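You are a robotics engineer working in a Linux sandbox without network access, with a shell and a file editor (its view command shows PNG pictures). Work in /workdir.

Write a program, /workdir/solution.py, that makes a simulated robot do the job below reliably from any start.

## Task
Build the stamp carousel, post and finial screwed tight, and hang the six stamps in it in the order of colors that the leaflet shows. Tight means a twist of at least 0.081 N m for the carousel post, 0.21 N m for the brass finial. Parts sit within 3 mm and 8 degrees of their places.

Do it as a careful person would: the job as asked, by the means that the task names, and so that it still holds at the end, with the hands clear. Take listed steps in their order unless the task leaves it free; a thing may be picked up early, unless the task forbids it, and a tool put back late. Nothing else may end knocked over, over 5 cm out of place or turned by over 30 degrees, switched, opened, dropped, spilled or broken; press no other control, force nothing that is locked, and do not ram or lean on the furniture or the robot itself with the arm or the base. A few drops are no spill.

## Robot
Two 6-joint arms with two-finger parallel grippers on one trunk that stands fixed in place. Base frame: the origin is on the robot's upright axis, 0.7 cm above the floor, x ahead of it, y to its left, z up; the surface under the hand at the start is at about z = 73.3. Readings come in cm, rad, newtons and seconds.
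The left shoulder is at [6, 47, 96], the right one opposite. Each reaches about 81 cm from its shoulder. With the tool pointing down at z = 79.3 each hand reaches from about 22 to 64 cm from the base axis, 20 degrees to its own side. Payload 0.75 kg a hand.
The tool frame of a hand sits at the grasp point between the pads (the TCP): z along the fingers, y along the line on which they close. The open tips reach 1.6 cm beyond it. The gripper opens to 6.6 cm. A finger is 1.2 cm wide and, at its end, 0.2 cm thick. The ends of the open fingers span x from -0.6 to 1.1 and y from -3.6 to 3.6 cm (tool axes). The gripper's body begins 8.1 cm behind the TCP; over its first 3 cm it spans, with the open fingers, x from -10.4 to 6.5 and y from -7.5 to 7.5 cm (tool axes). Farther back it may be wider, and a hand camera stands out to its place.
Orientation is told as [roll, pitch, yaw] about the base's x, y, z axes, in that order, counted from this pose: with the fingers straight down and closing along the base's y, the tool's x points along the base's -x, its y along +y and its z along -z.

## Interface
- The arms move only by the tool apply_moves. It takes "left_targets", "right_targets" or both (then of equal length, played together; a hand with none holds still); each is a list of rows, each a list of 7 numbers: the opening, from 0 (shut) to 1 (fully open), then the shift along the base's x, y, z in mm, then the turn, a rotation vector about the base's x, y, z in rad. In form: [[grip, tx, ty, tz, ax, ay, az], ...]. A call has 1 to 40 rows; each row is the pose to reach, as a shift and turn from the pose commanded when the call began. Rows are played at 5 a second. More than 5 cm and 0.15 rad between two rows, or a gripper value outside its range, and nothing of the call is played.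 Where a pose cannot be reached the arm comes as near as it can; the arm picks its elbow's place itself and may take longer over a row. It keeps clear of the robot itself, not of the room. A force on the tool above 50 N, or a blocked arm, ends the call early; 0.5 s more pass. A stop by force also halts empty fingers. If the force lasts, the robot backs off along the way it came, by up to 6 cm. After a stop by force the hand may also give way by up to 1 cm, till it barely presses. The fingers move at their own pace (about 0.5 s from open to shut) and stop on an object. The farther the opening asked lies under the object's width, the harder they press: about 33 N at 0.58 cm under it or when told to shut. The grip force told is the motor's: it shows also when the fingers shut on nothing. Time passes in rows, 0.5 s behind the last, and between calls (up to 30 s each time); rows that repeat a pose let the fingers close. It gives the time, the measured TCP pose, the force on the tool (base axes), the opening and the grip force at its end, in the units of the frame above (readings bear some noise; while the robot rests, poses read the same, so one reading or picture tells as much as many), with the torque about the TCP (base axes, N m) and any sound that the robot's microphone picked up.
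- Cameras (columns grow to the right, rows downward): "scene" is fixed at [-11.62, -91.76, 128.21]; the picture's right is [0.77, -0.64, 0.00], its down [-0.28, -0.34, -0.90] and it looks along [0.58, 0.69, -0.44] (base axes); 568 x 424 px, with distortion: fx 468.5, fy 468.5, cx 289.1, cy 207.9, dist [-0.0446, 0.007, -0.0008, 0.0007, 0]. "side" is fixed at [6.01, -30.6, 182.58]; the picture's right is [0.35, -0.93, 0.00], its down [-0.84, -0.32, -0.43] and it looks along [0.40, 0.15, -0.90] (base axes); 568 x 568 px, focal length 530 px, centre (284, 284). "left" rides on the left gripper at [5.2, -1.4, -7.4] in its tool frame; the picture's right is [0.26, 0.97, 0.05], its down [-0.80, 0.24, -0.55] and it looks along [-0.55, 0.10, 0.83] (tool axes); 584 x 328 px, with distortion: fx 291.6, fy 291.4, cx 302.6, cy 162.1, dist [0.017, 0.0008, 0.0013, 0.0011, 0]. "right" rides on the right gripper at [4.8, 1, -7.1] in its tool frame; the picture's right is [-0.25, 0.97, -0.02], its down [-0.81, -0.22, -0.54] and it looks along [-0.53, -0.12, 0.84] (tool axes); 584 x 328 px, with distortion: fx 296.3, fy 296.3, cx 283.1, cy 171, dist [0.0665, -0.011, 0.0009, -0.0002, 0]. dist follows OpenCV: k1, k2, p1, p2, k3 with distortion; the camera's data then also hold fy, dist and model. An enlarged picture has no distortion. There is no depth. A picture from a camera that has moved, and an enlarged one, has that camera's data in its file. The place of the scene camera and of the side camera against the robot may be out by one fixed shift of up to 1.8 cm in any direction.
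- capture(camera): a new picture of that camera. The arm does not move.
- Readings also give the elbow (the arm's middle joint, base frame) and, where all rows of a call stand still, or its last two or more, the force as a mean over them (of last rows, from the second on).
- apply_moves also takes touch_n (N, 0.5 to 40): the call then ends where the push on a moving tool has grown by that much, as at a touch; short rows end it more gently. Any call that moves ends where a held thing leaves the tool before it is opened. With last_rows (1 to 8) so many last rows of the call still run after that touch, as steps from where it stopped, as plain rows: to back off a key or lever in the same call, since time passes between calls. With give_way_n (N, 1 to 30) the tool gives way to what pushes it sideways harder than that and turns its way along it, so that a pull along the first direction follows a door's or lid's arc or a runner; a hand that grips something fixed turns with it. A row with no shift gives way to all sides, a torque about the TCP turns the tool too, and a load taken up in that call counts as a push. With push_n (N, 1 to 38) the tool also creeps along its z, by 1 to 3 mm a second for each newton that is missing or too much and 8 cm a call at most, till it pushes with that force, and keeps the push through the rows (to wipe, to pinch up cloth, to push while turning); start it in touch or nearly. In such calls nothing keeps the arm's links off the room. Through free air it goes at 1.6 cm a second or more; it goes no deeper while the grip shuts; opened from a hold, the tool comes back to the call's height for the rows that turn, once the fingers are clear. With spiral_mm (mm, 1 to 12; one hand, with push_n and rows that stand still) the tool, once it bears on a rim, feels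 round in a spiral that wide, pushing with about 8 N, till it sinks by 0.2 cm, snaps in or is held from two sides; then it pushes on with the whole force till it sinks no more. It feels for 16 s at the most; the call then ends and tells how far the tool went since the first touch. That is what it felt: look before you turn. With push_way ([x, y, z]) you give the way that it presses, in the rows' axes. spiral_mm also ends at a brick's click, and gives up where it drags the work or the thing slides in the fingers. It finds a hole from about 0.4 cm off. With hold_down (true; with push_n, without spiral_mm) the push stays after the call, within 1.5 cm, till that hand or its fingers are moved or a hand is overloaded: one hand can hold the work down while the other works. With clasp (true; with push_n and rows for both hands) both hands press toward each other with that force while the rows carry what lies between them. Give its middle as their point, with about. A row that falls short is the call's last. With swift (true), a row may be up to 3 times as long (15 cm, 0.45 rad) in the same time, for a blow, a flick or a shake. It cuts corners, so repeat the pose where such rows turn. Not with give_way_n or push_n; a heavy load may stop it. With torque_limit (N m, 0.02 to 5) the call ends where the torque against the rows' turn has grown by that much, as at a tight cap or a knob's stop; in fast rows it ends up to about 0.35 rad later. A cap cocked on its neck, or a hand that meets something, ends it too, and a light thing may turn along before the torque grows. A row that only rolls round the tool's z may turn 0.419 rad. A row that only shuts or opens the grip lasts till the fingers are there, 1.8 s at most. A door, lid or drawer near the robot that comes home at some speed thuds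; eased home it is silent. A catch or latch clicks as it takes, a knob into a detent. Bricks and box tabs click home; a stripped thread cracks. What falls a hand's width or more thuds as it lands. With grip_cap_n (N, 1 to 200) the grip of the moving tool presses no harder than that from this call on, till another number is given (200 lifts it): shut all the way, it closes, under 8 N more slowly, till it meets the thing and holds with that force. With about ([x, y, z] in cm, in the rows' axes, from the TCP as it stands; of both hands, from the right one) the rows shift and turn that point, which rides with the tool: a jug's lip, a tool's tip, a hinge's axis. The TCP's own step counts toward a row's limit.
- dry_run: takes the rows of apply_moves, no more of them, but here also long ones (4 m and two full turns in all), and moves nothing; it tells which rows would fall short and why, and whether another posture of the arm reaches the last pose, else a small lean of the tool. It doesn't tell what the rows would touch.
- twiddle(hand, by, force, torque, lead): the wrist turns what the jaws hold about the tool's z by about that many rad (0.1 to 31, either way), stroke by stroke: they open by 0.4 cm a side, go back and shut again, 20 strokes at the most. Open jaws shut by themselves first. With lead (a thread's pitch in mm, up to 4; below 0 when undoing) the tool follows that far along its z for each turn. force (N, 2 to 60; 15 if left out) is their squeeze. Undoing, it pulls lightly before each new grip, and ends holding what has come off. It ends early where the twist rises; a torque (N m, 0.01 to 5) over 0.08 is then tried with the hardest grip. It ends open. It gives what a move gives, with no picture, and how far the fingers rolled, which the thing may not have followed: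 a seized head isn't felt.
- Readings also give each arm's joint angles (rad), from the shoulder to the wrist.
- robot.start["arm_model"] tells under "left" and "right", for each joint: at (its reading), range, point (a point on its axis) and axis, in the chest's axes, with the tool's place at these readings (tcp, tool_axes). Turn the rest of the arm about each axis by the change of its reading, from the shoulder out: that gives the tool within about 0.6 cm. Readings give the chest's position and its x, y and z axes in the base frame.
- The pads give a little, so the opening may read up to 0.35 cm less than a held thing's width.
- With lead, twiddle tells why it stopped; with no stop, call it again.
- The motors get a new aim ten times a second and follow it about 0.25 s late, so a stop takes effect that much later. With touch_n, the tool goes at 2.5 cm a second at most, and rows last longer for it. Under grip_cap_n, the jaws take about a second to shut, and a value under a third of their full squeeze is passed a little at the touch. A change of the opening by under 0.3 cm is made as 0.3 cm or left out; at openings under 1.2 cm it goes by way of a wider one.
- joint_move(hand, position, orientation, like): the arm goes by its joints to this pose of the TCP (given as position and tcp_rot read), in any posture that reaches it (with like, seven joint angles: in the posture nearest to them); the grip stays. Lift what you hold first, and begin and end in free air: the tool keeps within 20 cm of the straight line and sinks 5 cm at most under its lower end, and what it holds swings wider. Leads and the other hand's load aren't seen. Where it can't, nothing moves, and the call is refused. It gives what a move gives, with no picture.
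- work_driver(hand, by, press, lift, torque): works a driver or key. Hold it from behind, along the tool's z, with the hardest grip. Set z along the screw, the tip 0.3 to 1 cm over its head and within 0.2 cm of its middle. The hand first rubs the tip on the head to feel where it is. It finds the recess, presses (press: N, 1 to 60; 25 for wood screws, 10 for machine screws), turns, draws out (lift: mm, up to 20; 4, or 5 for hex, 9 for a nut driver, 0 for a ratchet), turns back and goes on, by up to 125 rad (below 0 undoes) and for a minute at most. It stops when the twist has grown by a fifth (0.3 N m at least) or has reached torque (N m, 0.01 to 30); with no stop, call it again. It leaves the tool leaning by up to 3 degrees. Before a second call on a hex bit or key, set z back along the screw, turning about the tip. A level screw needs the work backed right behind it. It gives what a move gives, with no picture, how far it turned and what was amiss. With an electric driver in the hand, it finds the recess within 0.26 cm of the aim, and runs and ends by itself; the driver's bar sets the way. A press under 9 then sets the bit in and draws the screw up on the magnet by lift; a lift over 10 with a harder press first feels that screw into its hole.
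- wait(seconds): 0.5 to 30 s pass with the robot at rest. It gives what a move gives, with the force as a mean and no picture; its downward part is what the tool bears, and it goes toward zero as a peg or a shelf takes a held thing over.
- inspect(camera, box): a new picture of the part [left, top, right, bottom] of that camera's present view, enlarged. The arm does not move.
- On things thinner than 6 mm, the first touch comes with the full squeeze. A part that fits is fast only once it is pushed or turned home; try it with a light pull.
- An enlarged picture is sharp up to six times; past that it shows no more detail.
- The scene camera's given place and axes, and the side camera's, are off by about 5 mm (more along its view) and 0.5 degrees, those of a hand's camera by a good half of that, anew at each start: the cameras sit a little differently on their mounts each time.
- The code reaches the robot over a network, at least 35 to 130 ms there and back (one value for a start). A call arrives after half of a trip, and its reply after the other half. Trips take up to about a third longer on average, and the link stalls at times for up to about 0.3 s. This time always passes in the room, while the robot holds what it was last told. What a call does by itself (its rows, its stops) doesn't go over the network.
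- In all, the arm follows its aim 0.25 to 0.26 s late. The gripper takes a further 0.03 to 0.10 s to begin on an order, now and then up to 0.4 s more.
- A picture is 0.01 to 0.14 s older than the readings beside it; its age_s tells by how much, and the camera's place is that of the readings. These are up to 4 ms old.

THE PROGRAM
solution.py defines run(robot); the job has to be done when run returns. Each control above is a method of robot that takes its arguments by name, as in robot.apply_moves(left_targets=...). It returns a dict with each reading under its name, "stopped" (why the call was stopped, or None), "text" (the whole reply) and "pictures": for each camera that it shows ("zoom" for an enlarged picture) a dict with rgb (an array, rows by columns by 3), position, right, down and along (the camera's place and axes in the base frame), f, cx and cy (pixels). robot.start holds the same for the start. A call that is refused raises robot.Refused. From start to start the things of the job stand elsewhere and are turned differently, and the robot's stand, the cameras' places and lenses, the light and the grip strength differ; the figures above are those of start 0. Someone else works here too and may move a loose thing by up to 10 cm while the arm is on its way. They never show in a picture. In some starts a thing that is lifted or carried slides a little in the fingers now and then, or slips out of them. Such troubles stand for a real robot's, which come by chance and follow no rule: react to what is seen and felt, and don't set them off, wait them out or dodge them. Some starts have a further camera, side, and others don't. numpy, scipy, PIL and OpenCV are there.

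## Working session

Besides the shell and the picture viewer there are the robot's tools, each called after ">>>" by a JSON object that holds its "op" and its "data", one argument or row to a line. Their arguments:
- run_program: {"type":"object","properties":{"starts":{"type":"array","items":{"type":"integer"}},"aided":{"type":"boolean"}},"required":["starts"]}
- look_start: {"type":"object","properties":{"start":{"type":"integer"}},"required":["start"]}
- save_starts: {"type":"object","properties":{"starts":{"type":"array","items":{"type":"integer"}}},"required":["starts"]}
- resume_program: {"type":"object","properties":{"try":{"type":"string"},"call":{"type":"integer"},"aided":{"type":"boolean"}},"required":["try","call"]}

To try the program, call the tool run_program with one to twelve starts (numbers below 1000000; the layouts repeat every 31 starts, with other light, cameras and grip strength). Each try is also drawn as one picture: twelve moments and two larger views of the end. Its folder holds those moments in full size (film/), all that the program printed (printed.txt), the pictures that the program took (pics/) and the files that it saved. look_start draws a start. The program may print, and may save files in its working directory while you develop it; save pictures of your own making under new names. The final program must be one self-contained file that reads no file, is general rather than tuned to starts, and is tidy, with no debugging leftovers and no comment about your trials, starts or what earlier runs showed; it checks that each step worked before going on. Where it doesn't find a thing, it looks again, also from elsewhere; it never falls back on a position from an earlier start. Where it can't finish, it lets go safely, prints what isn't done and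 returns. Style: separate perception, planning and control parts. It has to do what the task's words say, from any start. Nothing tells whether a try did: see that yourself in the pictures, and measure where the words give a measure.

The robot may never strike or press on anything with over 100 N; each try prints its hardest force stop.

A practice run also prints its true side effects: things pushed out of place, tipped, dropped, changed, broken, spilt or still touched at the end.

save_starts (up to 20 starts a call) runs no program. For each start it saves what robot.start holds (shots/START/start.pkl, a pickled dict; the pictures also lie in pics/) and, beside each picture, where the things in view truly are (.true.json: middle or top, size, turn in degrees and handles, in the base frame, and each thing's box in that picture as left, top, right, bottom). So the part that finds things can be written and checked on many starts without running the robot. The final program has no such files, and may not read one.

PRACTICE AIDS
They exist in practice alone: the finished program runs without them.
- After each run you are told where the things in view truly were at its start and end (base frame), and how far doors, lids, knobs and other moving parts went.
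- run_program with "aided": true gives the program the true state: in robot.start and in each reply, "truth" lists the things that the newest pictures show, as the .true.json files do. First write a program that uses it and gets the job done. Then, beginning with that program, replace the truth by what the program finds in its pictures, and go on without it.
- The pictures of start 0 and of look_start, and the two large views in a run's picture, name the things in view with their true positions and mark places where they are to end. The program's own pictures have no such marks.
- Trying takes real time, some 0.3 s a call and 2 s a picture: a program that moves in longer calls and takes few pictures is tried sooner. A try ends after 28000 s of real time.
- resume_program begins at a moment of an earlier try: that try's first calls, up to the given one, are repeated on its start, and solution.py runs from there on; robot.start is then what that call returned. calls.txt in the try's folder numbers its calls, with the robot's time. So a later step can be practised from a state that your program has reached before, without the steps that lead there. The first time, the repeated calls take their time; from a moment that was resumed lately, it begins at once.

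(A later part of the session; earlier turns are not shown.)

```bash
cd /workdir/dev/src; cat 20_views.py 25_fit.py
```

```text
# ======================================================================================
# Perception: pictures and self-calibration
# ======================================================================================

class ArmErrors:
    """What separates an arm's readings from the truth: the joints' zeros and the camera's seat."""

    SPREAD = np.r_[np.radians([0.4, 0.4, 0.4, 2.0, 1.5, 4.0]), 0.2, 0.2, 0.5, np.radians([0.25, 0.25, 0.25])]

    def __init__(self, kinematics):
        self.kinematics = kinematics
        self.values = np.zeros(12)

    @property
    def joints(self):
        return self.values[:6]

    @property
    def seat(self):
        return make_pose(self.values[6:9], rotation(self.values[9:]))


class View:
    """A picture of a hand's camera, freed of distortion, with the pose that it was taken from."""

    TONES = (20 * np.sqrt(np.arange(256) + 12.0)).astype(np.float32)

    def __init__(self, picture, errors, motors, mount, opening):
        self.focal = np.array([picture["f"], picture.get("fy", picture["f"])])
        self.centre = np.array([picture["cx"], picture["cy"]]) - 0.5
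        self.size = np.array(picture["rgb"].shape[1::-1])
        matrix = np.array([[self.focal[0], 0, self.centre[0]], [0, self.focal[1], self.centre[1]], [0, 0, 1]])
        source = cv2.initUndistortRectifyMap(matrix, np.array(picture.get("dist", np.zeros(5)), float), None,
                                             matrix, tuple(self.size), cv2.CV_32FC2)[0]
        self.rgb = cv2.remap(np.asarray(picture["rgb"], np.uint8), source, None, cv2.INTER_CUBIC,
                             borderMode=cv2.BORDER_REPLICATE)
        self.errors, self.motors, self.mount, self.opening = errors, motors, mount, opening
        self.carried = []
        self.given = inverse(errors.kinematics.forward(motors)) @ stated_pose(picture)
        self.update()

    def update(self):
        """Works the camera's and the tool's true poses out from the arm's errors as now known."""
        camera = self.errors.kinematics.forward(self.motors + self.errors.joints) @ self.given
        self.tool = camera @ inverse(self.mount)
        self.pose = camera @ self.errors.seat
        self.eye = self.pose[:3, 3]

    def imagined(self, tool, opening):
        """The same camera, with what the hand carries, at another pose of the tool and opening of the fingers."""
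        view, motion = copy.copy(self), tool @ inverse(self.tool)
        view.tool, view.pose, view.eye, view.opening = tool, motion @ self.pose, place(motion, self.eye), opening
        view.carried = [thing.at(motion @ thing.pose) for thing in self.carried]
        return view

    def project(self, points):
        local = (points - self.eye) @ self.pose[:3, :3]
        return local[..., :2] / np.maximum(local[..., 2:], 0.2) * self.focal + self.centre

    def rays(self, pixels):
        flat = (pixels - self.centre) / self.focal
        return unit(flat @ self.pose[:3, :2].T + self.pose[:3, 2])

    def on_plane(self, pixels, point, normal=UP):
        rays = self.rays(pixels)
        return self.eye + rays * ((point - self.eye) @ normal / (rays @ normal))[..., None]

    def shows(self, point, margin=0.0):
        """Whether a point is inside the picture's frame, by a margin in cm."""
        depth, pixel = (point - self.eye) @ self.pose[:3, 2], self.project(point)
        return depth > 2 and min(*pixel, *(self.size - pixel)) > margin * self.focal[0] / depth

    def softened(self, pixels):
        """The picture with its dark tones spread out, blurred to suit steps of so many pixels."""
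        return cv2.GaussianBlur(cv2.LUT(self.rgb, self.TONES), (0, 0), max(0.7, 0.5 * pixels))


def stated_pose(picture):
    axes = np.column_stack([picture["right"], picture["down"], picture["along"]])
    return make_pose(picture["position"], Rotation.from_matrix(axes).as_matrix())


def sample(image, pixels, how=cv2.INTER_LINEAR):
    """Image values at an array of pixel positions; zero outside."""
    grid = np.asarray(pixels, np.float32)
    values = cv2.remap(image, grid.reshape(grid.shape[0], -1, 2), None, how)
    return values.reshape(grid.shape[:-1] + image.shape[2:])


def peak_offset(before, peak, after):
    """Where a parabola through three neighbouring values has its top."""
    return np.clip(0.5 * (before - after) / np.minimum(before - 2 * peak + after, -1e-9), -0.5, 0.5)


class Sheet:
    """A plane with a pixel grid on it, seen from the front: x to the right, y upward, z toward the viewer."""

    def __init__(self, point, normal, size, pixels_per_cm):
        right = unit(np.cross(UP, normal))
        self.pose = make_pose(point, np.column_stack([right, np.cross(unit(normal), right), unit(normal)]))
        self.density = pixels_per_cm
        self.size = (np.array(size) * pixels_per_cm).astype(int)

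    def points(self, pixels):
        flat = (np.asarray(pixels) - self.size / 2) / self.density * [1, -1]
        return flat @ self.pose[:3, :2].T + self.pose[:3, 3]

    def grid(self):
        return self.points(np.dstack(np.meshgrid(np.arange(self.size[0]), np.arange(self.size[1]))))


class Calibration:
    """Finds both arms' errors, and the leaflet's plane, from many pictures of the leaflet's print."""

    def __init__(self, views, errors):
        self.views, self.errors = views, errors
        self.grey = [cv2.cvtColor(view.rgb, cv2.COLOR_RGB2GRAY) for view in views]
        self.point = self.normal = self.marks = None

    def solve(self):
        tracks = self._matched_features()
        self._first_plane(*tracks)
        self._adjust(*tracks, noise=5.0)
        self._adjust(*tracks, noise=0.6)
        for _ in range(2):
            self._adjust(*self._matched_patches(), noise=0.3)
        return self

    def _matched_features(self):
        """Tracks (view, track number, pixel) of features that two pictures show on one plane."""
        sift, matcher = cv2.SIFT_create(600), cv2.BFMatcher()
        features = [sift.detectAndCompute(grey, None) for grey in self.grey]
        rows = []
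        for i, j in itertools.combinations(range(len(self.views)), 2):
            if min(len(features[i][0]), len(features[j][0])) < 20:
                continue
            pairs = matcher.knnMatch(features[i][1], features[j][1], 2)
            matches = [best for best, second in pairs if best.distance < 0.75 * second.distance]
            if len(matches) < 20:
                continue
            here = np.array([features[i][0][match.queryIdx].pt for match in matches])
            there = np.array([features[j][0][match.trainIdx].pt for match in matches])
            good = np.flatnonzero(cv2.findHomography(here, there, cv2.RANSAC, 1.5)[1])
            if len(good) >= 18:
                for k in good[::len(good) // 16]:
                    rows += [(i, len(rows) // 2, *here[k]), (j, len(rows) // 2, *there[k])]
        if len(rows) < 15 * len(self.views):
            raise Trouble("the leaflet is not in the pictures")
        rows = np.array(rows)
        return rows[:, 0].astype(int), rows[:, 1].astype(int), rows[:, 2:]

    def _first_plane(self, view_numbers, _, pixels):
        eyes = np.array([self.views[i].eye for i in view_numbers])
        rays = np.array([self.views[i].rays(pixel) for i, pixel in zip(view_numbers, pixels)])
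        cross = np.cross(rays[::2], rays[1::2])
        wide = norm(cross) >= np.median(norm(cross))
        depth = np.sum(np.cross(eyes[1::2] - eyes[::2], rays[1::2]) * cross, axis=1)[wide] / norm(cross[wide]) ** 2
        self.point = np.median(eyes[::2][wide] + depth[:, None] * rays[::2][wide], axis=0)
        self.normal = unit(eyes.mean(axis=0) - self.point)

    def _matched_patches(self):
        """Finer tracks: the pictures are laid on the plane and patches of their median are sought in each."""
        sheet = Sheet(self.point, self.normal, (56, 42), 10)
        grid = sheet.grid()
        flats = [sample(grey, view.project(grid)) for grey, view in zip(self.grey, self.views)]
        model = np.percentile(flats, 60, axis=0).astype(np.uint8)
        rows = []
        for track, (x, y) in enumerate(cv2.goodFeaturesToTrack(model, 200, 0.04, 9, blockSize=5)[:, 0].astype(int)):
            if min(x, y, *(sheet.size - [x, y])) < 14:
                continue
            for i, flat in enumerate(flats):
                match = cv2.matchTemplate(flat[y - 12:y + 13, x - 12:x + 13], model[y - 8:y + 9, x - 8:x + 9],
                                          cv2.TM_CCOEFF_NORMED)
                _, best, _, (u, v) = cv2.minMaxLoc(match)
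                if best > 0.9 and 0 < u < 8 and 0 < v < 8:
                    spot = (x + u - 4 + peak_offset(*match[v, u - 1:u + 2]),
                            y + v - 4 + peak_offset(*match[v - 1:v + 2, u]))
                    rows.append((i, track, *self.views[i].project(sheet.points(spot))))
        if len(rows) < 300:
            raise Trouble("the pictures of the leaflet do not agree")
        rows = np.array(rows)
        return rows[:, 0].astype(int), np.unique(rows[:, 1], return_inverse=True)[1], rows[:, 2:]

    def _adjust(self, view_numbers, tracks, pixels, noise):
        """Bundle adjustment: all rays of a track are to meet the plane in one point."""
        frame = Sheet(self.point, self.normal, (1, 1), 1).pose
        members = [view_numbers == i for i in range(len(self.views))]
        spread = np.r_[np.tile(ArmErrors.SPREAD, len(self.errors)), 1.0, 1.0, 20.0]

        def misfits(values):
            for errors, own in zip(self.errors, values[:-3].reshape(-1, 12)):
                errors.values = own
            self.normal = unit(frame[:3, :3] @ [values[-3], values[-2], 1.0])
            self.point = place(frame, [0, 0, values[-1]])
            hits, off = np.empty((len(tracks), 3)), np.empty((len(tracks), 2))
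            for view, own in zip(self.views, members):
                view.update()
                hits[own] = view.on_plane(pixels[own], self.point, self.normal)
            self.marks = np.column_stack([np.bincount(tracks, x) for x in hits.T]) / np.bincount(tracks)[:, None]
            for view, own in zip(self.views, members):
                off[own] = view.project(self.marks[tracks[own]]) - pixels[own]
            off = off.ravel() / noise
            return np.r_[0.4 * np.sign(off) * np.sqrt(np.log1p(off ** 2)), values / spread]

        first = np.r_[np.concatenate([errors.values for errors in self.errors]), 0.0, 0.0, 0.0]
        misfits(least_squares(misfits, first, method="lm", x_scale=spread, max_nfev=450, ftol=1e-4).x)
        self.point = np.median(self.marks, axis=0)
        self.point -= self.normal * ((self.point - self.marks[0]) @ self.normal)


# ======================================================================================
# Perception: fitting a shape to the edges in pictures
# ======================================================================================

def in_sight(view, points, others):
    """Which points the picture shows, clear of its border, the fingers and other things."""
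    pixels = view.project(points)
    clear = ((pixels > 4) & (pixels < view.size - 5)).all(axis=1)
    to_tool = inverse(view.tool)
    hand = hand_solid(round(view.opening, 1))
    clear[clear] = ~hand.hides(place(to_tool, view.eye), place(to_tool, points[clear]), 0.12)
    for other in [*others, *view.carried]:
        if np.any(norm(np.cross(unit(points - view.eye), other.middle - view.eye)) < other.reach + 0.5):
            clear[clear] = ~other.hides(view.eye, points[clear], 0.08)
    return clear


def edge_points(view, thing, count):
    """Points spread over the edges that a thing shows, the edges' way in the picture, and which are on its outline."""
    starts, ends, outline = thing.shape.edges_seen(thing.own(view.eye))
    starts, ends = thing.points(starts), thing.points(ends)
    spans = view.project(ends) - view.project(starts)
    way = np.r_[0, np.cumsum(norm(unit(ends - view.eye) - unit(starts - view.eye)))]
    stations = np.interp((np.arange(count) + 0.5) / count * way[-1], way, np.arange(len(way)))
    edge = stations.astype(int)
    points = starts[edge] + (stations - edge)[:, None] * (ends - starts)[edge]
    bare = ~thing.hides(view.eye, points, -0.04)
    return points[bare], unit(spans[edge[bare]]), outline[edge[bare]]


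def share_in_sight(view, thing, others):
    """How much of a thing's outline a picture shows."""
    starts, ends, outline = thing.shape.edges_seen(thing.own(view.eye))
    clear = in_sight(view, thing.points((starts + ends)[outline] / 2), others)
    return np.average(clear, weights=norm(ends - starts)[outline])


class EdgeProbes:
    """Short lines across a thing's expected edges in one picture, and the edges that they meet."""

    HALF = 22

    def __init__(self, view, thing, others, count):
        points, along, outline = edge_points(view, thing, count)
        keep = in_sight(view, points, others)
        self.share = keep.sum() / max(len(keep), 1)
        if self.share < 0.25:
            points, along, outline = edge_points(view, thing, 3 * count)
            keep = in_sight(view, points, others)
        self.view, self.points, self.along, self.outline = view, points[keep], along[keep], outline[keep]
        self.across = self.along[:, ::-1] * [1, -1]
        self.pixels = view.project(self.points)
        self.density = view.focal[0] / norm(thing.middle - view.eye)
        slopes = np.column_stack([np.sum((view.project(self.points + 0.01 * axis) - self.pixels) * self.across, axis=1)
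                                  for axis in np.eye(3)]) / 0.01
        lever = self.points - thing.pose[:3, 3]
        self.jacobian = np.column_stack([slopes, np.cross(lever, slopes), np.sum(lever * slopes, axis=1)])
        self.step = self.strength = self.fine = None

    def feel(self, reach):
        """Looks for edges up to `reach` pixels to either side."""
        self.step = max(reach / self.HALF, 0.7)
        offsets = np.arange(-self.HALF - 2, self.HALF + 3) * self.step
        lines = self.pixels[:, None] + offsets[:, None] * self.across[:, None]
        image = self.view.softened(self.step)
        sideways = max(self.step, 1.5) * self.along[:, None]
        before, middle, after = (sample(image, lines + k * sideways) for k in (-1, 0, 1))
        mean = (before + middle + after) / 3
        rise = norm(mean[:, 2:] - mean[:, :-2])
        slant = norm(after - before)[:, 2:-2] * self.step / max(self.step, 1.5)
        low, top, high = rise[:, :-2], rise[:, 1:-1], rise[:, 2:]
        contrast = np.maximum(top - 1.5 * slant, 0) * (top > low) * (top >= high)
        self.strength = (contrast ** 2 / (contrast ** 2 + 7.0 ** 2)
                         * (0.6 + 0.4 * top / np.maximum(top.max(axis=1, keepdims=True), 1e-6))).astype(np.float32)
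        self.fine = (np.arange(-self.HALF, self.HALF + 1) + peak_offset(low, top, high)) * self.step


class Fit:
    """A thing's pose (and size) fitted to pictures.

    `spread` tells how far the guess may be out: three shifts and three turns in `axes`, and the size.
    `quality` is the share of the outline in sight that lies on edges, `seen` how many whole outlines are in sight.
    `gone` tells that the newest picture should show the thing there and does not.
    """

    VIEW_ERROR = 0.05
    SHARES = (1.0, 0.4, 0.12, 0.04)     # of the spread, over which one round after the other searches

    def __init__(self, guess, views, spread, others=(), axes=np.eye(3), count=160):
        self.thing, self.views, self.others, self.count = guess.at(guess.pose), views, others, count
        self.basis = np.eye(7)
        self.basis[:3, :3] = self.basis[3:6, 3:6] = axes[:3, :3]
        self.basis *= spread
        self.moved = np.zeros(7)
        self.quality, self.seen, self.gone = 0.0, 0.0, False

    @property
    def evidence(self):
        return self.quality * self.seen / (self.seen + 0.4)

    @property
    def convincing(self):
        return self.quality > 0.25 and self.seen > 0.02 and not self.gone

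    def solve(self, shares=SHARES):
        dice = np.random.default_rng(0)
        for share in shares:
            probes = [EdgeProbes(view, self.thing, self.others, self.count) for view in self.views
                      if any(view.shows(point, -self.thing.reach / 2) for point in self.thing.skin[::25])]
            probes = [own for own in probes if len(own.points) >= 8]
            if not probes:
                self.quality = self.seen = 0.0
                break
            self._improve(probes, share, dice)
        return self

    def _improve(self, probes, share, dice):
        blocks = []
        for k, own in enumerate(probes):
            block = np.zeros((len(own.points), 7 + 2 * len(probes)))
            block[:, :7] = own.jacobian @ self.basis
            block[:, 7 + 2 * k:9 + 2 * k] = own.across * own.density * self.VIEW_ERROR * (len(probes) > 1)
            own.feel(2.2 * share * np.percentile(norm(block[:, :7]), 80) + 0.1 * own.density)
            blocks.append(block)
        jacobian = np.vstack(blocks)
        strength, fine = np.vstack([own.strength for own in probes]), np.vstack([own.fine for own in probes])
        steps = np.concatenate([np.full(len(own.points), own.step) for own in probes])
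        blur = np.concatenate([np.full(len(own.points), max(0.7 * own.step, 0.015 * own.density)) for own in probes])
        outline = np.concatenate([own.outline for own in probes])
        weights = np.where(outline, 0.25, 0.12)
        prior = np.r_[self.moved, np.zeros(2 * len(probes))]
        change = np.zeros(len(prior))
        change[:7] = self._search(jacobian[:, :7] / steps[:, None], strength * weights[:, None], share, dice)
        for width in (3.0, 2.4, 1.9, 1.5, 1.2, 1.0):
            off = fine - (jacobian @ change)[:, None]
            pull = strength * np.exp(-0.5 * (off / (width * blur[:, None])) ** 2)
            trust = weights / (pull.sum(axis=1) + 0.15) / (width * blur) ** 2
            change += np.linalg.solve((jacobian.T * trust * pull.sum(axis=1)) @ jacobian + np.eye(len(prior)),
                                      jacobian.T @ (trust * np.sum(pull * off, axis=1)) - prior - change)
        hits = np.max(strength * (abs(off) < 2 * blur[:, None]), axis=1)
        self.quality = np.sum(hits * outline) / max(outline.sum(), 1)
        self.seen, newest = sum(own.share for own in probes), probes[-1]
        self.gone = newest.share > 0.15 and hits[-len(newest.outline):] @ newest.outline < 0.2 * newest.outline.sum()
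        self.moved += change[:7]
        step = self.basis @ change[:7]
        self.thing.pose = shifted(turned(self.thing.pose, step[3:6]), step[:3])
        self.thing.scale *= 1 + step[6]

    def _search(self, jacobian, strength, share, dice):
        """The change that lays most probes on edges, by ever narrower random search."""
        best, rows = np.zeros((1, 7)), np.arange(len(strength)) * strength.shape[1]
        for size, width in ((1.0, 2.5), (0.4, 1.6), (0.15, 1.1)):
            gain = np.minimum(cv2.GaussianBlur(strength, (13, 1), width) * 2.5 * width, strength.max(axis=1)[:, None])
            gain[:, [0, -1]] = 0
            tries = np.vstack([best, best[dice.integers(len(best), size=300)] + dice.normal(0, size * share, (300, 7))])
            columns = np.clip(tries @ jacobian.T + EdgeProbes.HALF + 0.5, 0, 2 * EdgeProbes.HALF).astype(int)
            scores = 2 * gain.ravel()[rows + columns].sum(axis=1) - 0.5 * np.sum((tries + self.moved) ** 2, axis=1)
            best = tries[np.argsort(-scores)[:6]]
        return best[0]


def freedom(level=0.0, height=0.0, tilt=0.0, yaw=0.0, size=0.0):
    """The spread of a fit."""
    return np.array([level, level, height, tilt, tilt, yaw, size])


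def straightened(thing):
    return thing.at(turned(thing.pose, turn_onto(thing.pose[:3, 2], UP), thing.middle))


def look_alikes(thing):
    """Other poses in which the thing has much the same outline, and how much more they are free to turn."""
    if thing.kind == "disc":
        return [(turned(thing.pose, yaw * thing.pose[:3, 2]), freedom(yaw=0.05)) for yaw in (-0.4, -0.2, 0.2, 0.4)]
    if thing.kind == "finial":
        turns = [thing.pose[:3, :3] @ heading(k * np.pi / 4) * 0.5 for k in range(8)]
        return [(turned(thing.pose, turn, thing.middle), freedom(tilt=0.15)) for turn in turns]
    return []


def refit(guess, views, spread, others, axes=np.eye(3), mishaps=()):
    """A fit near the guess; or, if clearly better, one of a look-alike, a wider search or a pose after a mishap."""
    def fit_from(pose, spread, shares=Fit.SHARES):
        return Fit(guess.at(pose), views, spread, others, axes).solve(shares)

    def winner(rivals, margin):
        rival = max([fit, *rivals], key=lambda own: own.evidence)
        return rival if rival.quality > max(fit.quality + margin, 0.4) and rival.seen > 0.15 else fit

    fit = fit_from(guess.pose, spread)
    if fit.quality < 0.6:
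        fit = winner([fit_from(guess.pose, 3 * spread, (*Fit.SHARES, 0.015))]
                     + [fit_from(pose, spread) for pose in mishaps], 0.12)
    if fit.quality < 0.8 and spread[3:6].any():
        fit = winner([fit_from(pose, spread + more) for pose, more in look_alikes(fit.thing)],
                     0.12 if len(views) > 1 else 0.17)
    return fit
```

```bash
cd /workdir/dev/src; cat 55_hand.py 50_arm.py
```

```text
# ======================================================================================
# Control: taking, carrying and putting down
# ======================================================================================

class Hand:
    """One arm at work in the scene. `load` is what it holds, posed in the tool's frame."""

    def __init__(self, arm):
        self.arm = arm
        self.scene = self.partner = self.load = self.view = None

    @property
    def held(self):
        return self.load.at(self.arm.pose @ self.load.pose)

    @property
    def empty(self):
        return self.arm.opening < 0.4

    def require(self, reason):
        """Raises if the robot ended a move early."""
        if reason:
            raise Trouble(f"the {self.arm.side} arm stopped: {reason}")

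    def planner(self):
        other = self.partner.arm
        obstacles = np.vstack([self.scene.obstacles(), hand_points(other.kinematics, other.posture)])
        return Planner(self.arm.kinematics, obstacles, self.scene.table + BOARD_THICKNESS, self.arm.opening, self.load)

    def go(self, posture):
        """Takes a free way to a posture."""
        way = self.planner().route(self.arm.posture, posture)
        if way is None or self.arm.kinematics.slack(posture) < -0.1:
            raise Trouble(f"the {self.arm.side} arm has no free way")
        self.require(self.arm.sweep(way, 0.7 if self.load else 1.0))

    def travel(self, tool):
        """Takes a free way to a tool pose, once the other arm has made room."""
        self.partner.rest()
        self.go(self.arm.kinematics.solve(tool))

    def rest(self):
        if norm(self.arm.posture - rest_posture(self.arm)) > 0.1:
            self.go(rest_posture(self.arm))

    def move(self, tool, pace=0.5, touching=False, lag=1.2):
        """Goes straight to a tool pose; unless it may touch something, it has to get there but for a lag."""
        self.require(self.arm.glide(tool, pace, touching=touching))
        self.require(not touching and norm((tool - self.arm.pose)[:3, 3]) > lag and "something is in its way")

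    def open(self, width):
        if abs(self.arm.grip * FULL_OPENING - width) > 0.1:
            self.require(self.arm.set_grip(width))

    def tool_for(self, pose):
        """The tool's pose that puts the load at a pose."""
        return pose @ inverse(self.load.pose)

    def carry(self, pose, pace=0.3, touching=False):
        self.move(self.tool_for(pose), pace, touching)

    def align(self, pose, height=0.0, level=0.06):
        """Brings the point of the load's axis at this height finely to where the pose has it."""
        self.arm.settle(self.tool_for(pose), self.load.level(height), level, 0.15)

    def grips(self, thing):
        return -0.6 < self.arm.opening - GRIPS[thing.kind].width * thing.scale < 0.35

    def look(self, slip=0.15):
        """Takes a picture, and sees in it how the load now sits in the fingers."""
        view = self.view = self.arm.look()
        if self.load:
            if not self.grips(self.load):
                raise Trouble(f"{self.load} is not in the fingers")
            spread = np.array([slip, 0.08, slip, 0.015, GRIPS[self.load.kind].swing * slip, 0.25 * slip, 0])
            guess = self.load.at(view.tool @ self.load.pose)
            fit = refit(guess, [view], spread, self.scene.others(), view.tool, slipped(guess, view.tool))
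            if not fit.convincing:
                raise Trouble(f"{self.load} is not seen in the fingers")
            self.load, view.carried = fit.thing.at(inverse(view.tool) @ fit.thing.pose), [fit.thing]
        return view

    def look_from(self, tools, worth):
        """Takes a picture from the free one of some tool poses whose view is worth most, and more than nothing."""
        self.partner.rest()
        planner = self.planner()
        tools = [tool for tool in tools if planner.allows(self.arm.kinematics.solve(tool), 1.5)]
        worths = [worth(self.view.imagined(tool, self.arm.opening)) for tool in tools]
        if max(worths, default=0) <= 0:
            raise OutOfSight(f"the {self.arm.side} arm has no good place to look from")
        self.travel(tools[np.argmax(worths)])
        return self.look(0.3)

    def look_at(self, name, tool):
        """Takes a picture from a place near a tool pose where the fingers and the load hide little of a thing."""
        thing, others, steps = self.scene.things[name], self.scene.others(name), np.linspace(-12, 12, 9)

        def worth(view):
            share = share_in_sight(view, thing, others)
            return ((share > 0.06) + min(share, 0.55) - 0.015 * norm((view.tool - tool)[:3, 3])
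                    - 0.02 * bool(self.load) * self.scene.peril(view.tool[:3, 3]))

        return self.look_from([shifted(tool, shift) for shift in box(steps, steps, (3, 6, 10, 14))], worth)

    def shut_on(self, thing, force=200):
        self.require(self.arm.set_grip(0.0, grip_cap_n=force))
        if not self.grips(thing):
            raise Trouble(f"the fingers missed {thing}")

    def seize(self, name):
        """Shuts the fingers on a thing that lies between them; from now on it is the load."""
        self.shut_on(self.scene.things[name])
        thing = self.scene.take(name)
        self.load = thing.at(inverse(self.arm.pose) @ thing.pose)
        self.load.pose[1, 3] -= self.load.level(GRIPS[thing.kind].height)[1]

    def approach(self, hop):
        """Brings the open fingers round a thing, looking at it twice on the way. Returns the pictures."""
        planned, views = self.scene.things[hop.name].pose, []

        def tool_as_seen(level, height):
            views.append(self.look())
            thing = self.scene.measure(hop.name, views, freedom(level, height, 0.03 * (lean(planned) > 0.01), 0.05))
            if lean(thing.pose, planned[:3, 2]) > 0.3:
                raise Surprise(f"{thing} leans otherwise than it seemed to")
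            return thing.pose @ hop.grasp

        self.arm.tried.append(planned @ hop.grasp)
        self.open(hop.opening)
        self.travel(backed(planned @ hop.grasp, HOVER))
        tool = tool_as_seen(0.5, 0.15)
        self.move(backed(tool, HOVER / 2))
        self.move(tool, 0.3)
        self.arm.settle(tool_as_seen(0.2, 0.2), TIPS * UP, 0.1, 0.12)
        return views

    def leave_stand(self):
        """Draws the hand forward if it or its load is at the robot's stand or under its beam."""
        lack = 1.0 - room_at_stand(place(self.arm.pose, self.planner().corners))
        if lack > 0:
            self.require(self.arm.play([self.arm.kinematics.solve(shifted(self.arm.pose, [lack, 0, 0.3]))]))

    def pick(self, hop):
        """Grips a thing and lifts it; it goes back if it is held fast or is then not seen in the fingers."""
        self.approach(hop)
        self.seize(hop.name)
        self.leave_stand()
        down = self.arm.pose
        try:
            self.move(shifted(down, Transfer.LIFT[0]), 0.3, lag=0.8)
            self.look(0.3)
        except Trouble:
            if not self.empty:
                self.set_on_ground(down)
            raise
        self._trim_camera()

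    def _trim_camera(self):
        """The fingers hold the load right between them; if the picture says otherwise, the camera's seat is out."""
        correction = np.array([0, -0.7, 0]) * np.clip(self.load.level(GRIPS[self.load.kind].height), -0.2, 0.2)
        self.arm.errors.values[6:9] += correction @ self.arm.mount[:3, :3]
        self.load.pose = shifted(self.load.pose, correction)

    def let_go(self):
        thing = self.scene.put(self.held)
        self.load = None
        self.open(opening_for(thing))

    def back_off(self):
        way = way_back(self.scene, self.arm)
        self.move(shifted(self.arm.pose, way / 2), 0.3, touching=True)
        self.move(shifted(self.arm.pose, way / 2))

    def set_on_ground(self, tool):
        """Lowers the load step by step until the ground bears it or the tool is just past a pose, and lets go."""
        start, goal = self.arm.pose, shifted(tool, -0.4 * UP)
        for pose in between(start, goal, np.linspace(0, 1, 2 + int(norm((goal - start)[:3, 3]) / 0.7))[1:]):
            self.move(pose, 0.15, touching=True)
            if self.arm.pose[2, 3] > pose[2, 3] + 0.4:
                break
        self.require(self.arm.bear(0))
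        self.let_go()

    def put_down(self, pose):
        self.travel(self.tool_for(shifted(pose, Transfer.LIFT[0])))
        with contextlib.suppress(Trouble):
            self.look(0.3)
            self.carry(shifted(pose, 1.4 * UP))
            self.align(shifted(pose, 0.9 * UP), level=0.3)
        self.set_on_ground(self.tool_for(pose))
        self.back_off()

    def slide_foot(self, hop, site):
        """Takes the heavy foot by its stud, right over the boss, and draws it along; eases it where it sticks."""
        self.approach(hop)
        foot = self.scene.things["foot"]
        self.move(shifted(self.arm.pose, -0.55 * UP), 0.1, touching=True)
        self.shut_on(foot)
        self.require(self.arm.bear(0))
        start, way, lift = self.arm.pose, (site - foot.level(0)) * [1, 1, 0], 0.05
        for length in np.linspace(0, norm(way) + 0.8, 2 + int(norm(way) / 1.5))[1:]:
            goal = shifted(start, length * unit(way) + lift * UP)
            self.move(goal, 0.3, touching=True)
            lag = norm((goal - self.arm.pose)[:2, 3])
            lift += 0.3 * (lag > 2.2)
            if lag > 4.5:
                break
        self.move(make_pose(self.arm.pose[:3, 3], start), 0.15, touching=True)
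        self.open(hop.opening)
        self.scene.shift_carousel((self.arm.pose - start)[:3, 3])
        self.back_off()
        self.scene.measure_carousel([self.look()], 0.6)

    def withdraw(self):
        """Gets clear of the work, and puts down what is still in the fingers unless that is fast."""
        self.arm.pause()
        if self.empty:
            self.load = None
        if self.load and self.scene.slot_of(self.held) is None:
            self.leave_stand()
        here = self.arm.pose
        if self.load and self.planner().clearance(self.arm.posture) < 1.5:
            self.move(shifted(here, 1.5 * UP), 0.2, touching=True)
            if self.arm.pose[2, 3] < here[2, 3] + 0.7:
                self.set_on_ground(here)
            else:
                self.move(shifted(here, 4 * UP), 0.3, touching=True)
        if self.load:
            self.put_down(Transfer(self.scene, [self.arm], self.held, inverse(self.load.pose)[None]).parking_pose())
        elif self.planner().clearance(self.arm.posture) < 1.5:
            if self.arm.grip == 0:
                self.open(self.arm.opening + FINGER_ROOM)
            self.back_off()
        self.rest()


# ======================================================================================
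# Control: one arm
# ======================================================================================

class Link:
    """The line to the robot; keeps the newest readings."""

    def __init__(self, robot):
        self.robot = robot
        self.readings = robot.start

    def call(self, name, **arguments):
        try:
            reply = getattr(self.robot, name)(**arguments)
        except self.robot.Refused as refusal:
            raise Trouble(f"{name} was refused: {refusal}") from refusal
        if "clock" in reply:
            self.readings = reply
        return reply


class Arm:
    """Moves one arm in true coordinates, allowing for the sag and the friction of its joints.

    `aim` is what the motors were last told; `lead` is how far each joint's aim is into its band of friction.
    """

    SAG = np.array([0, 18.5, 9, 45, 20, 0]) / 1000          # rad for each unit of gravity's torque
    BAND = np.array([2.8, 6.5, 3, 2, 3, 3.2]) / 1000        # rad by which a moving joint trails
    LOADED_BAND = np.array([0, 9.5, 6, 9, 6, 0]) / 1000     # more of that for each unit of torque
    SOFTNESS = np.array([6, 7.1, 4, 18, 9, 50]) / 1000      # rad by which a joint gives way to 1 N m
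    MAX_ROWS = 40

    def __init__(self, link, side):
        start = link.readings
        self.link, self.side = link, side
        self.kinematics = Kinematics(start["arm_model"][side], np.round(start["chest position"], 1))
        self.errors = ArmErrors(self.kinematics)
        at = np.array(start["arm_model"][side]["at"])[Kinematics.JOINTS]
        self.mount = inverse(self.kinematics.forward(at)) @ stated_pose(start["pictures"][side])
        self.grip = 1.0
        self.lead = np.zeros(6)
        self.aim = self.posture + self._give(self.posture)[0]
        self.free_moves = 0
        self.tried = []

    def read(self, name):
        return np.array(self.link.readings[f"{self.side}_{name}"])

    @property
    def motors(self):
        return self.read("joint angles")[Kinematics.JOINTS]

    @property
    def opening(self):
        return float(self.read("gripper_width"))

    @property
    def pose_as_read(self):
        axes = Rotation.from_euler("xyz", self.read("tcp_rot")).as_matrix() @ tool_axes(0.0)
        return make_pose(self.read("position"), axes)

    @property
    def pose(self):
        true, read = self.kinematics.forward(np.array([self.motors + self.errors.joints, self.motors]))
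        return true @ inverse(read) @ self.pose_as_read

    @property
    def posture(self):
        return self.kinematics.solve(self.pose)

    @property
    def target(self):
        """The posture that the arm would now have if it touched nothing."""
        posture = self.aim + self.errors.joints - self.lead
        return posture - self._give(posture)[0]

    def _give(self, posture):
        """Each joint's sag and its band of friction in a posture."""
        postures = posture + 1e-5 * np.eye(7, 6)
        (elbow, wrist), tool = self.kinematics.elbow_and_wrist(postures), self.kinematics.forward(postures)
        energy = (0.3 * elbow[:, 2] + 0.7 * wrist[:, 2]) / 30 + 0.15 * tool[:, 2, 2] - 0.015 * tool[:, 2, 0]
        torque = (energy[:6] - energy[6]) / 1e-5
        return self.SAG * torque, self.BAND + self.LOADED_BAND * abs(torque)

    def _strain(self):
        """How far each joint's aim is ahead of the middle of its band, going by the motors' torques."""
        jacobian = self.kinematics.jacobian(self.posture, -UP * self.kinematics.hand)
        torques = np.r_[self.read("ft_force") / 100, self.read("moment")] @ jacobian
        return 0.3 * self._give(self.posture)[1] * np.eye(6)[1] - self.SOFTNESS * torques

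    def pause(self):
        self.link.call("wait", seconds=0.5)

    def look(self):
        """A picture, taken once the arm has come to rest."""
        self.pause()
        return self._view(self.link.call("capture", camera=self.side)["pictures"][self.side])

    def _view(self, picture):
        return View(picture, self.errors, self.motors, self.mount, self.opening)

    def _send(self, aims, **options):
        """Plays joint aims as rows. Returns why the robot ended them early, or None."""
        for first in range(0, len(aims), self.MAX_ROWS):
            chunk = aims[first:first + self.MAX_ROWS]
            start = self.kinematics.forward(self.aim)
            rows = [[self.grip, *(goal - start)[:3, 3] * 10, *rotation_vector(goal @ inverse(start))]
                    for goal in self.kinematics.forward(chunk)]
            reply = self.link.call("apply_moves", **{f"{self.side}_targets": np.array(rows).tolist()}, **options)
            reason = reply["stopped"] or next((key for key in reply if "out of reach" in key), None)
            if reason:
                sag, band = self._give(self.posture)
                self.aim = self.posture - self.errors.joints + sag + self._strain()
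                self.lead, self.free_moves = np.clip(self._strain(), -band, band), 0
                return reason
            for aim in chunk:
                band = self._give(aim)[1]
                self.aim, self.lead = aim, np.clip(self.lead + aim - self.aim, -band, band)
        return None

    def play(self, postures, **options):
        """Runs through postures, a row for each. Returns why the robot ended early, or None."""
        before, lead, aims = self.target, self.lead, [self.aim]
        for posture in postures:
            sag, band = self._give(posture)
            lead = lead + np.clip(abs(posture - before) / 0.002, 0, 1) * (band * np.sign(posture - before) - lead)
            aim, before = posture + sag + lead - self.errors.joints, posture
            a, b = self.kinematics.forward([aims[-1], aim])
            count = int(max(norm((b - a)[:3, 3]) / 4.7, norm(rotation_vector(inverse(a) @ b)) / 0.14)) + 1
            aims += list(np.linspace(aims[-1], aim, count + 1)[1:])
        return self._send(aims[1:], **options)

    def sweep(self, postures, pace=1.0, touching=False, **options):
        """Runs through a dense chain of postures, easing in and out. Returns why it ended early, or None."""
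        chain = np.vstack([self.target, postures])
        poses = self.kinematics.forward(chain)
        turns = norm(rotation_vector(poses[1:, :3, :3] @ np.swapaxes(poses[:-1, :3, :3], 1, 2)))
        steps = np.max([norm(np.diff(poses[:, :3, 3], axis=0)) / 3.0, turns / 0.115,
                        abs(np.diff(chain, axis=0)).max(axis=1) / 0.18], axis=0) / pace
        way = np.r_[0, np.cumsum(steps + 1e-9)]
        count = int(np.ceil(way[-1])) + 2
        speeds = np.minimum(1, np.minimum(np.arange(count) + 1, np.arange(count, 0, -1)) / 3)
        stations = way[-1] * np.cumsum(speeds) / speeds.sum()
        reason = self.play(np.column_stack([np.interp(stations, way, joint) for joint in chain.T]), **options)
        if not reason and not touching:
            self.free_moves += 1
            self.aim = self.aim + (self.posture - self.target) / min(self.free_moves, 8)
        return reason

    def glide(self, goal, pace=0.5, **options):
        """Moves the tool straight to a pose. Returns why it ended early, or None."""
        poses = between(self.kinematics.forward(self.target), goal, np.linspace(0, 1, 13)[1:])
        return self.sweep(self.kinematics.solve(poses), pace, **options)

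    def settle(self, goal, point=np.zeros(3), level=0.11, height=0.25, angle=0.017):
        """Corrects, with as few joints as will do, until a point of the tool frame is this near to its goal."""
        limits = np.array([level, level, height, angle, angle, 2 * angle])
        for _ in range(8):
            pose, posture = self.pose, self.posture
            error = np.r_[place(goal, point) - place(pose, point), rotation_vector(goal @ inverse(pose))] / limits
            if max(norm(error[:2]), abs(error[2]), norm(error[3:5]), abs(error[5])) < 1:
                return True
            for joints in ([0, 0, 0, 1, 1, 1], [1, 0, 1, 1, 1, 1], [1] * 6):
                jacobian = self.kinematics.jacobian(posture, point) / limits[:, None] * joints
                step = np.linalg.solve(jacobian.T @ jacobian + 100 * np.eye(6), jacobian.T @ error)
                if norm(error - jacobian @ step) < 0.85:
                    break
            slack = self._give(posture)[1] * np.sign(step) - self.lead
            step = 0.85 * step + 0.85 * slack * np.clip(abs(step) / 0.004, 0, 1)
            if self._send(np.linspace(self.aim, self.aim + step, 4 + int(abs(step).sum() / 0.1))[1:]):
                break
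        return False

    def roll(self, angle, step=0.4, **options):
        """Turns the tool about its own axis alone. Returns why it ended early, or None."""
        goal = self.aim + np.eye(6)[5] * angle * self.kinematics.mirror
        return self._send(np.linspace(self.aim, goal, 2 + int(abs(angle) / step))[1:], **options)

    def bear(self, force):
        """Leans straight down on what the tool touches, with about this many newtons; 0 eases off."""
        band = self._give(self.posture)[1]
        wanted = -force * self.SOFTNESS * self.kinematics.jacobian(self.posture, np.zeros(3))[2] / 100
        wanted[1] += np.sign(force) * band[1]
        self.lead[1:3] = np.clip(self._strain(), -band, band)[1:3]
        return self._send(np.linspace(self.aim, self.aim + (wanted - self._strain()) * [0, 1, 1, 0, 0, 0], 5)[1:])

    def twist(self, count=1):
        """The mean of some readings of the torque against a clockwise roll."""
        moments = [self.read("moment")]
        for _ in range(count - 1):
            self.pause()
            moments.append(self.read("moment"))
        return -np.mean(moments, axis=0) @ self.pose_as_read[:3, 2]

    def set_grip(self, opening, **options):
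        """Asks for an opening in cm; the arm stands still."""
        self.grip = float(np.clip(opening / FULL_OPENING, 0, 1))
        return self._send([self.aim] * 3, **options)
```

```bash
cd /workdir/dev; ls ../runs/068_start137/pics | grep png | sort -n | head -50 | tr '\n' ' '; echo; cat src/42_viewpoints.py; cat pick.py; cat ../runs/068_start137/*.txt | tail -30 | cut -c1-200; ls ../runs/068_start137
```

```text
000_left.png 000_right.png 000_scene.png 000_side.png 009_left.png 013_left.png 017_left.png 020_left.png 024_left.png 028_left.png 031_left.png 035_left.png 039_left.png 045_left.png 050_right.png 053_right.png 057_right.png 061_right.png 065_right.png 069_right.png 073_right.png 077_right.png 080_right.png 085_right.png 094_left.png 097_left.png 101_left.png 104_left.png 107_left.png 111_left.png 114_left.png 117_left.png 121_left.png 124_left.png 127_left.png 132_right.png 135_right.png 138_right.png 142_right.png 145_right.png 148_right.png 151_right.png 155_right.png 158_right.png 161_right.png 165_right.png 171_right.png 175_right.png 202_right.png 207_right.png 
# ======================================================================================
# Planning: where to look from
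# ======================================================================================

def polar_posture(arm, inward, radius, tilt):
    """A posture high over the table, swung `inward` degrees toward the other arm."""
    yaw = -OUTWARD[arm.side] * np.radians(inward)
    return arm.kinematics.solve(make_pose(arm.kinematics.shoulder + radius * heading(yaw) + 8 * UP,
                                          tool_axes(yaw, tilt)))


def rest_posture(arm):
    return polar_posture(arm, -5, 26, 0.1)


def survey_postures(arm, attempt):
    """Postures from which the camera sees the arm's side of the table; other ones for each attempt."""
    swing, pull = ((0, 0), (10, 2), (-10, -2))[attempt % 3]
    return ([polar_posture(arm, inward + swing, 21.5 + pull, -0.3) for inward in (-12, 18, 48)]
            + [polar_posture(arm, inward + swing, 31 + pull, -0.2) for inward in (60, 40, 14, -12)]
            + [polar_posture(arm, inward + swing, 46 - 2 * abs(pull), -0.25) for inward in (0, 20, 40, 60)])


def leaflet_postures(arm, attempt, count=10):
    """Postures, as unlike as can be, from which the camera looks across the table; other ones for each attempt."""
    dice = np.random.default_rng(attempt)
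    spot = np.array([70.0, (0, -20, 20)[attempt % 3], arm.kinematics.shoulder[2] - 9])
    eyes = dice.uniform([22, -8, 100], [44, 35, 120], (2000, 3)) * [1, OUTWARD[arm.side], 1]
    along = unit(spot + dice.uniform(-4, 4, eyes.shape) - eyes)
    right = unit(np.cross(UP, along))
    cameras = np.tile(np.eye(4), (len(eyes), 1, 1))
    cameras[:, :3, 3] = eyes
    cameras[:, :3, :3] = (np.dstack([right, np.cross(along, right), along])
                          @ axis_turns(2, dice.uniform(-1.6, 1.6, len(eyes))) @ rotation([-0.12, 0, 0]))
    tools = cameras @ inverse(arm.mount)
    postures = arm.kinematics.solve(tools)
    lowest = (tools[:, 2, :3] @ hand_solid(FULL_OPENING).corners.T).min(axis=1) + tools[:, 2, 3]
    postures = postures[(arm.kinematics.slack(postures) > 0.05) & (postures[:, 4] > 0.3)
                        & (lowest > arm.kinematics.shoulder[2]) & (tools[:, 0, 3] < spot[0] - 20)]
    chosen = [rest_posture(arm)]
    for _ in range(count):
        gaps = norm((postures[:, None] - np.array(chosen)) * [2, 1, 1, 1, 1, 1]).min(axis=1)
        chosen.append(postures[gaps.argmax()])
    for k in range(1, count):
        chosen[k:] = sorted(chosen[k:], key=lambda posture, last=chosen[k - 1]: norm(posture - last))
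    return chosen[1:]


import sys,glob,cv2,numpy as np
d,out=sys.argv[1],sys.argv[2]
T=[]
for n in sys.argv[3:]:
    f=glob.glob('/workdir/runs/%s/pics/%03d_*.png'%(d,int(n)))[0]
    t=cv2.resize(cv2.imread(f),(584,328));cv2.putText(t,f.split('/')[-1][:-4],(2,16),0,.6,(0,0,255),2);T.append(t)
while len(T)%3:T.append(T[0]*0)
cv2.imwrite('/workdir/view/'+out,np.vstack([np.hstack(T[i:i+3]) for i in range(0,len(T),3)]))
1338 1951.3 s apply_moves
1339 1952.7 s apply_moves
1340 1953.7 s wait
1341 1953.8 s capture
1342 1956.0 s apply_moves
1343 1960.9 s apply_moves
1344 1962.0 s wait
1345 1962.0 s capture
1346 1964.6 s apply_moves
1347 1965.6 s wait
1348 1965.7 s capture
1349 1971.0 s apply_moves
1350 1972.0 s wait
1351 1972.1 s capture
1352 1975.8 s apply_moves
1353 1976.8 s wait
1354 1976.9 s capture
1355 1981.4 s apply_moves
1356 1987.0 s apply_moves
1357 1988.0 s wait
1358 1988.1 s capture
1359 1993.8 s apply_moves
1360 2001.8 s apply_moves
1361 2002.9 s wait
1362 2003.0 s capture
1363 2004.3 s wait
1364 2005.4 s wait
1365 2013.0 s apply_moves
Trouble: the green stamp does not sit well.
The carousel is built and the stamps hang in it.
calls.txt
film
film.png
pics
printed.txt
solution.py
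```

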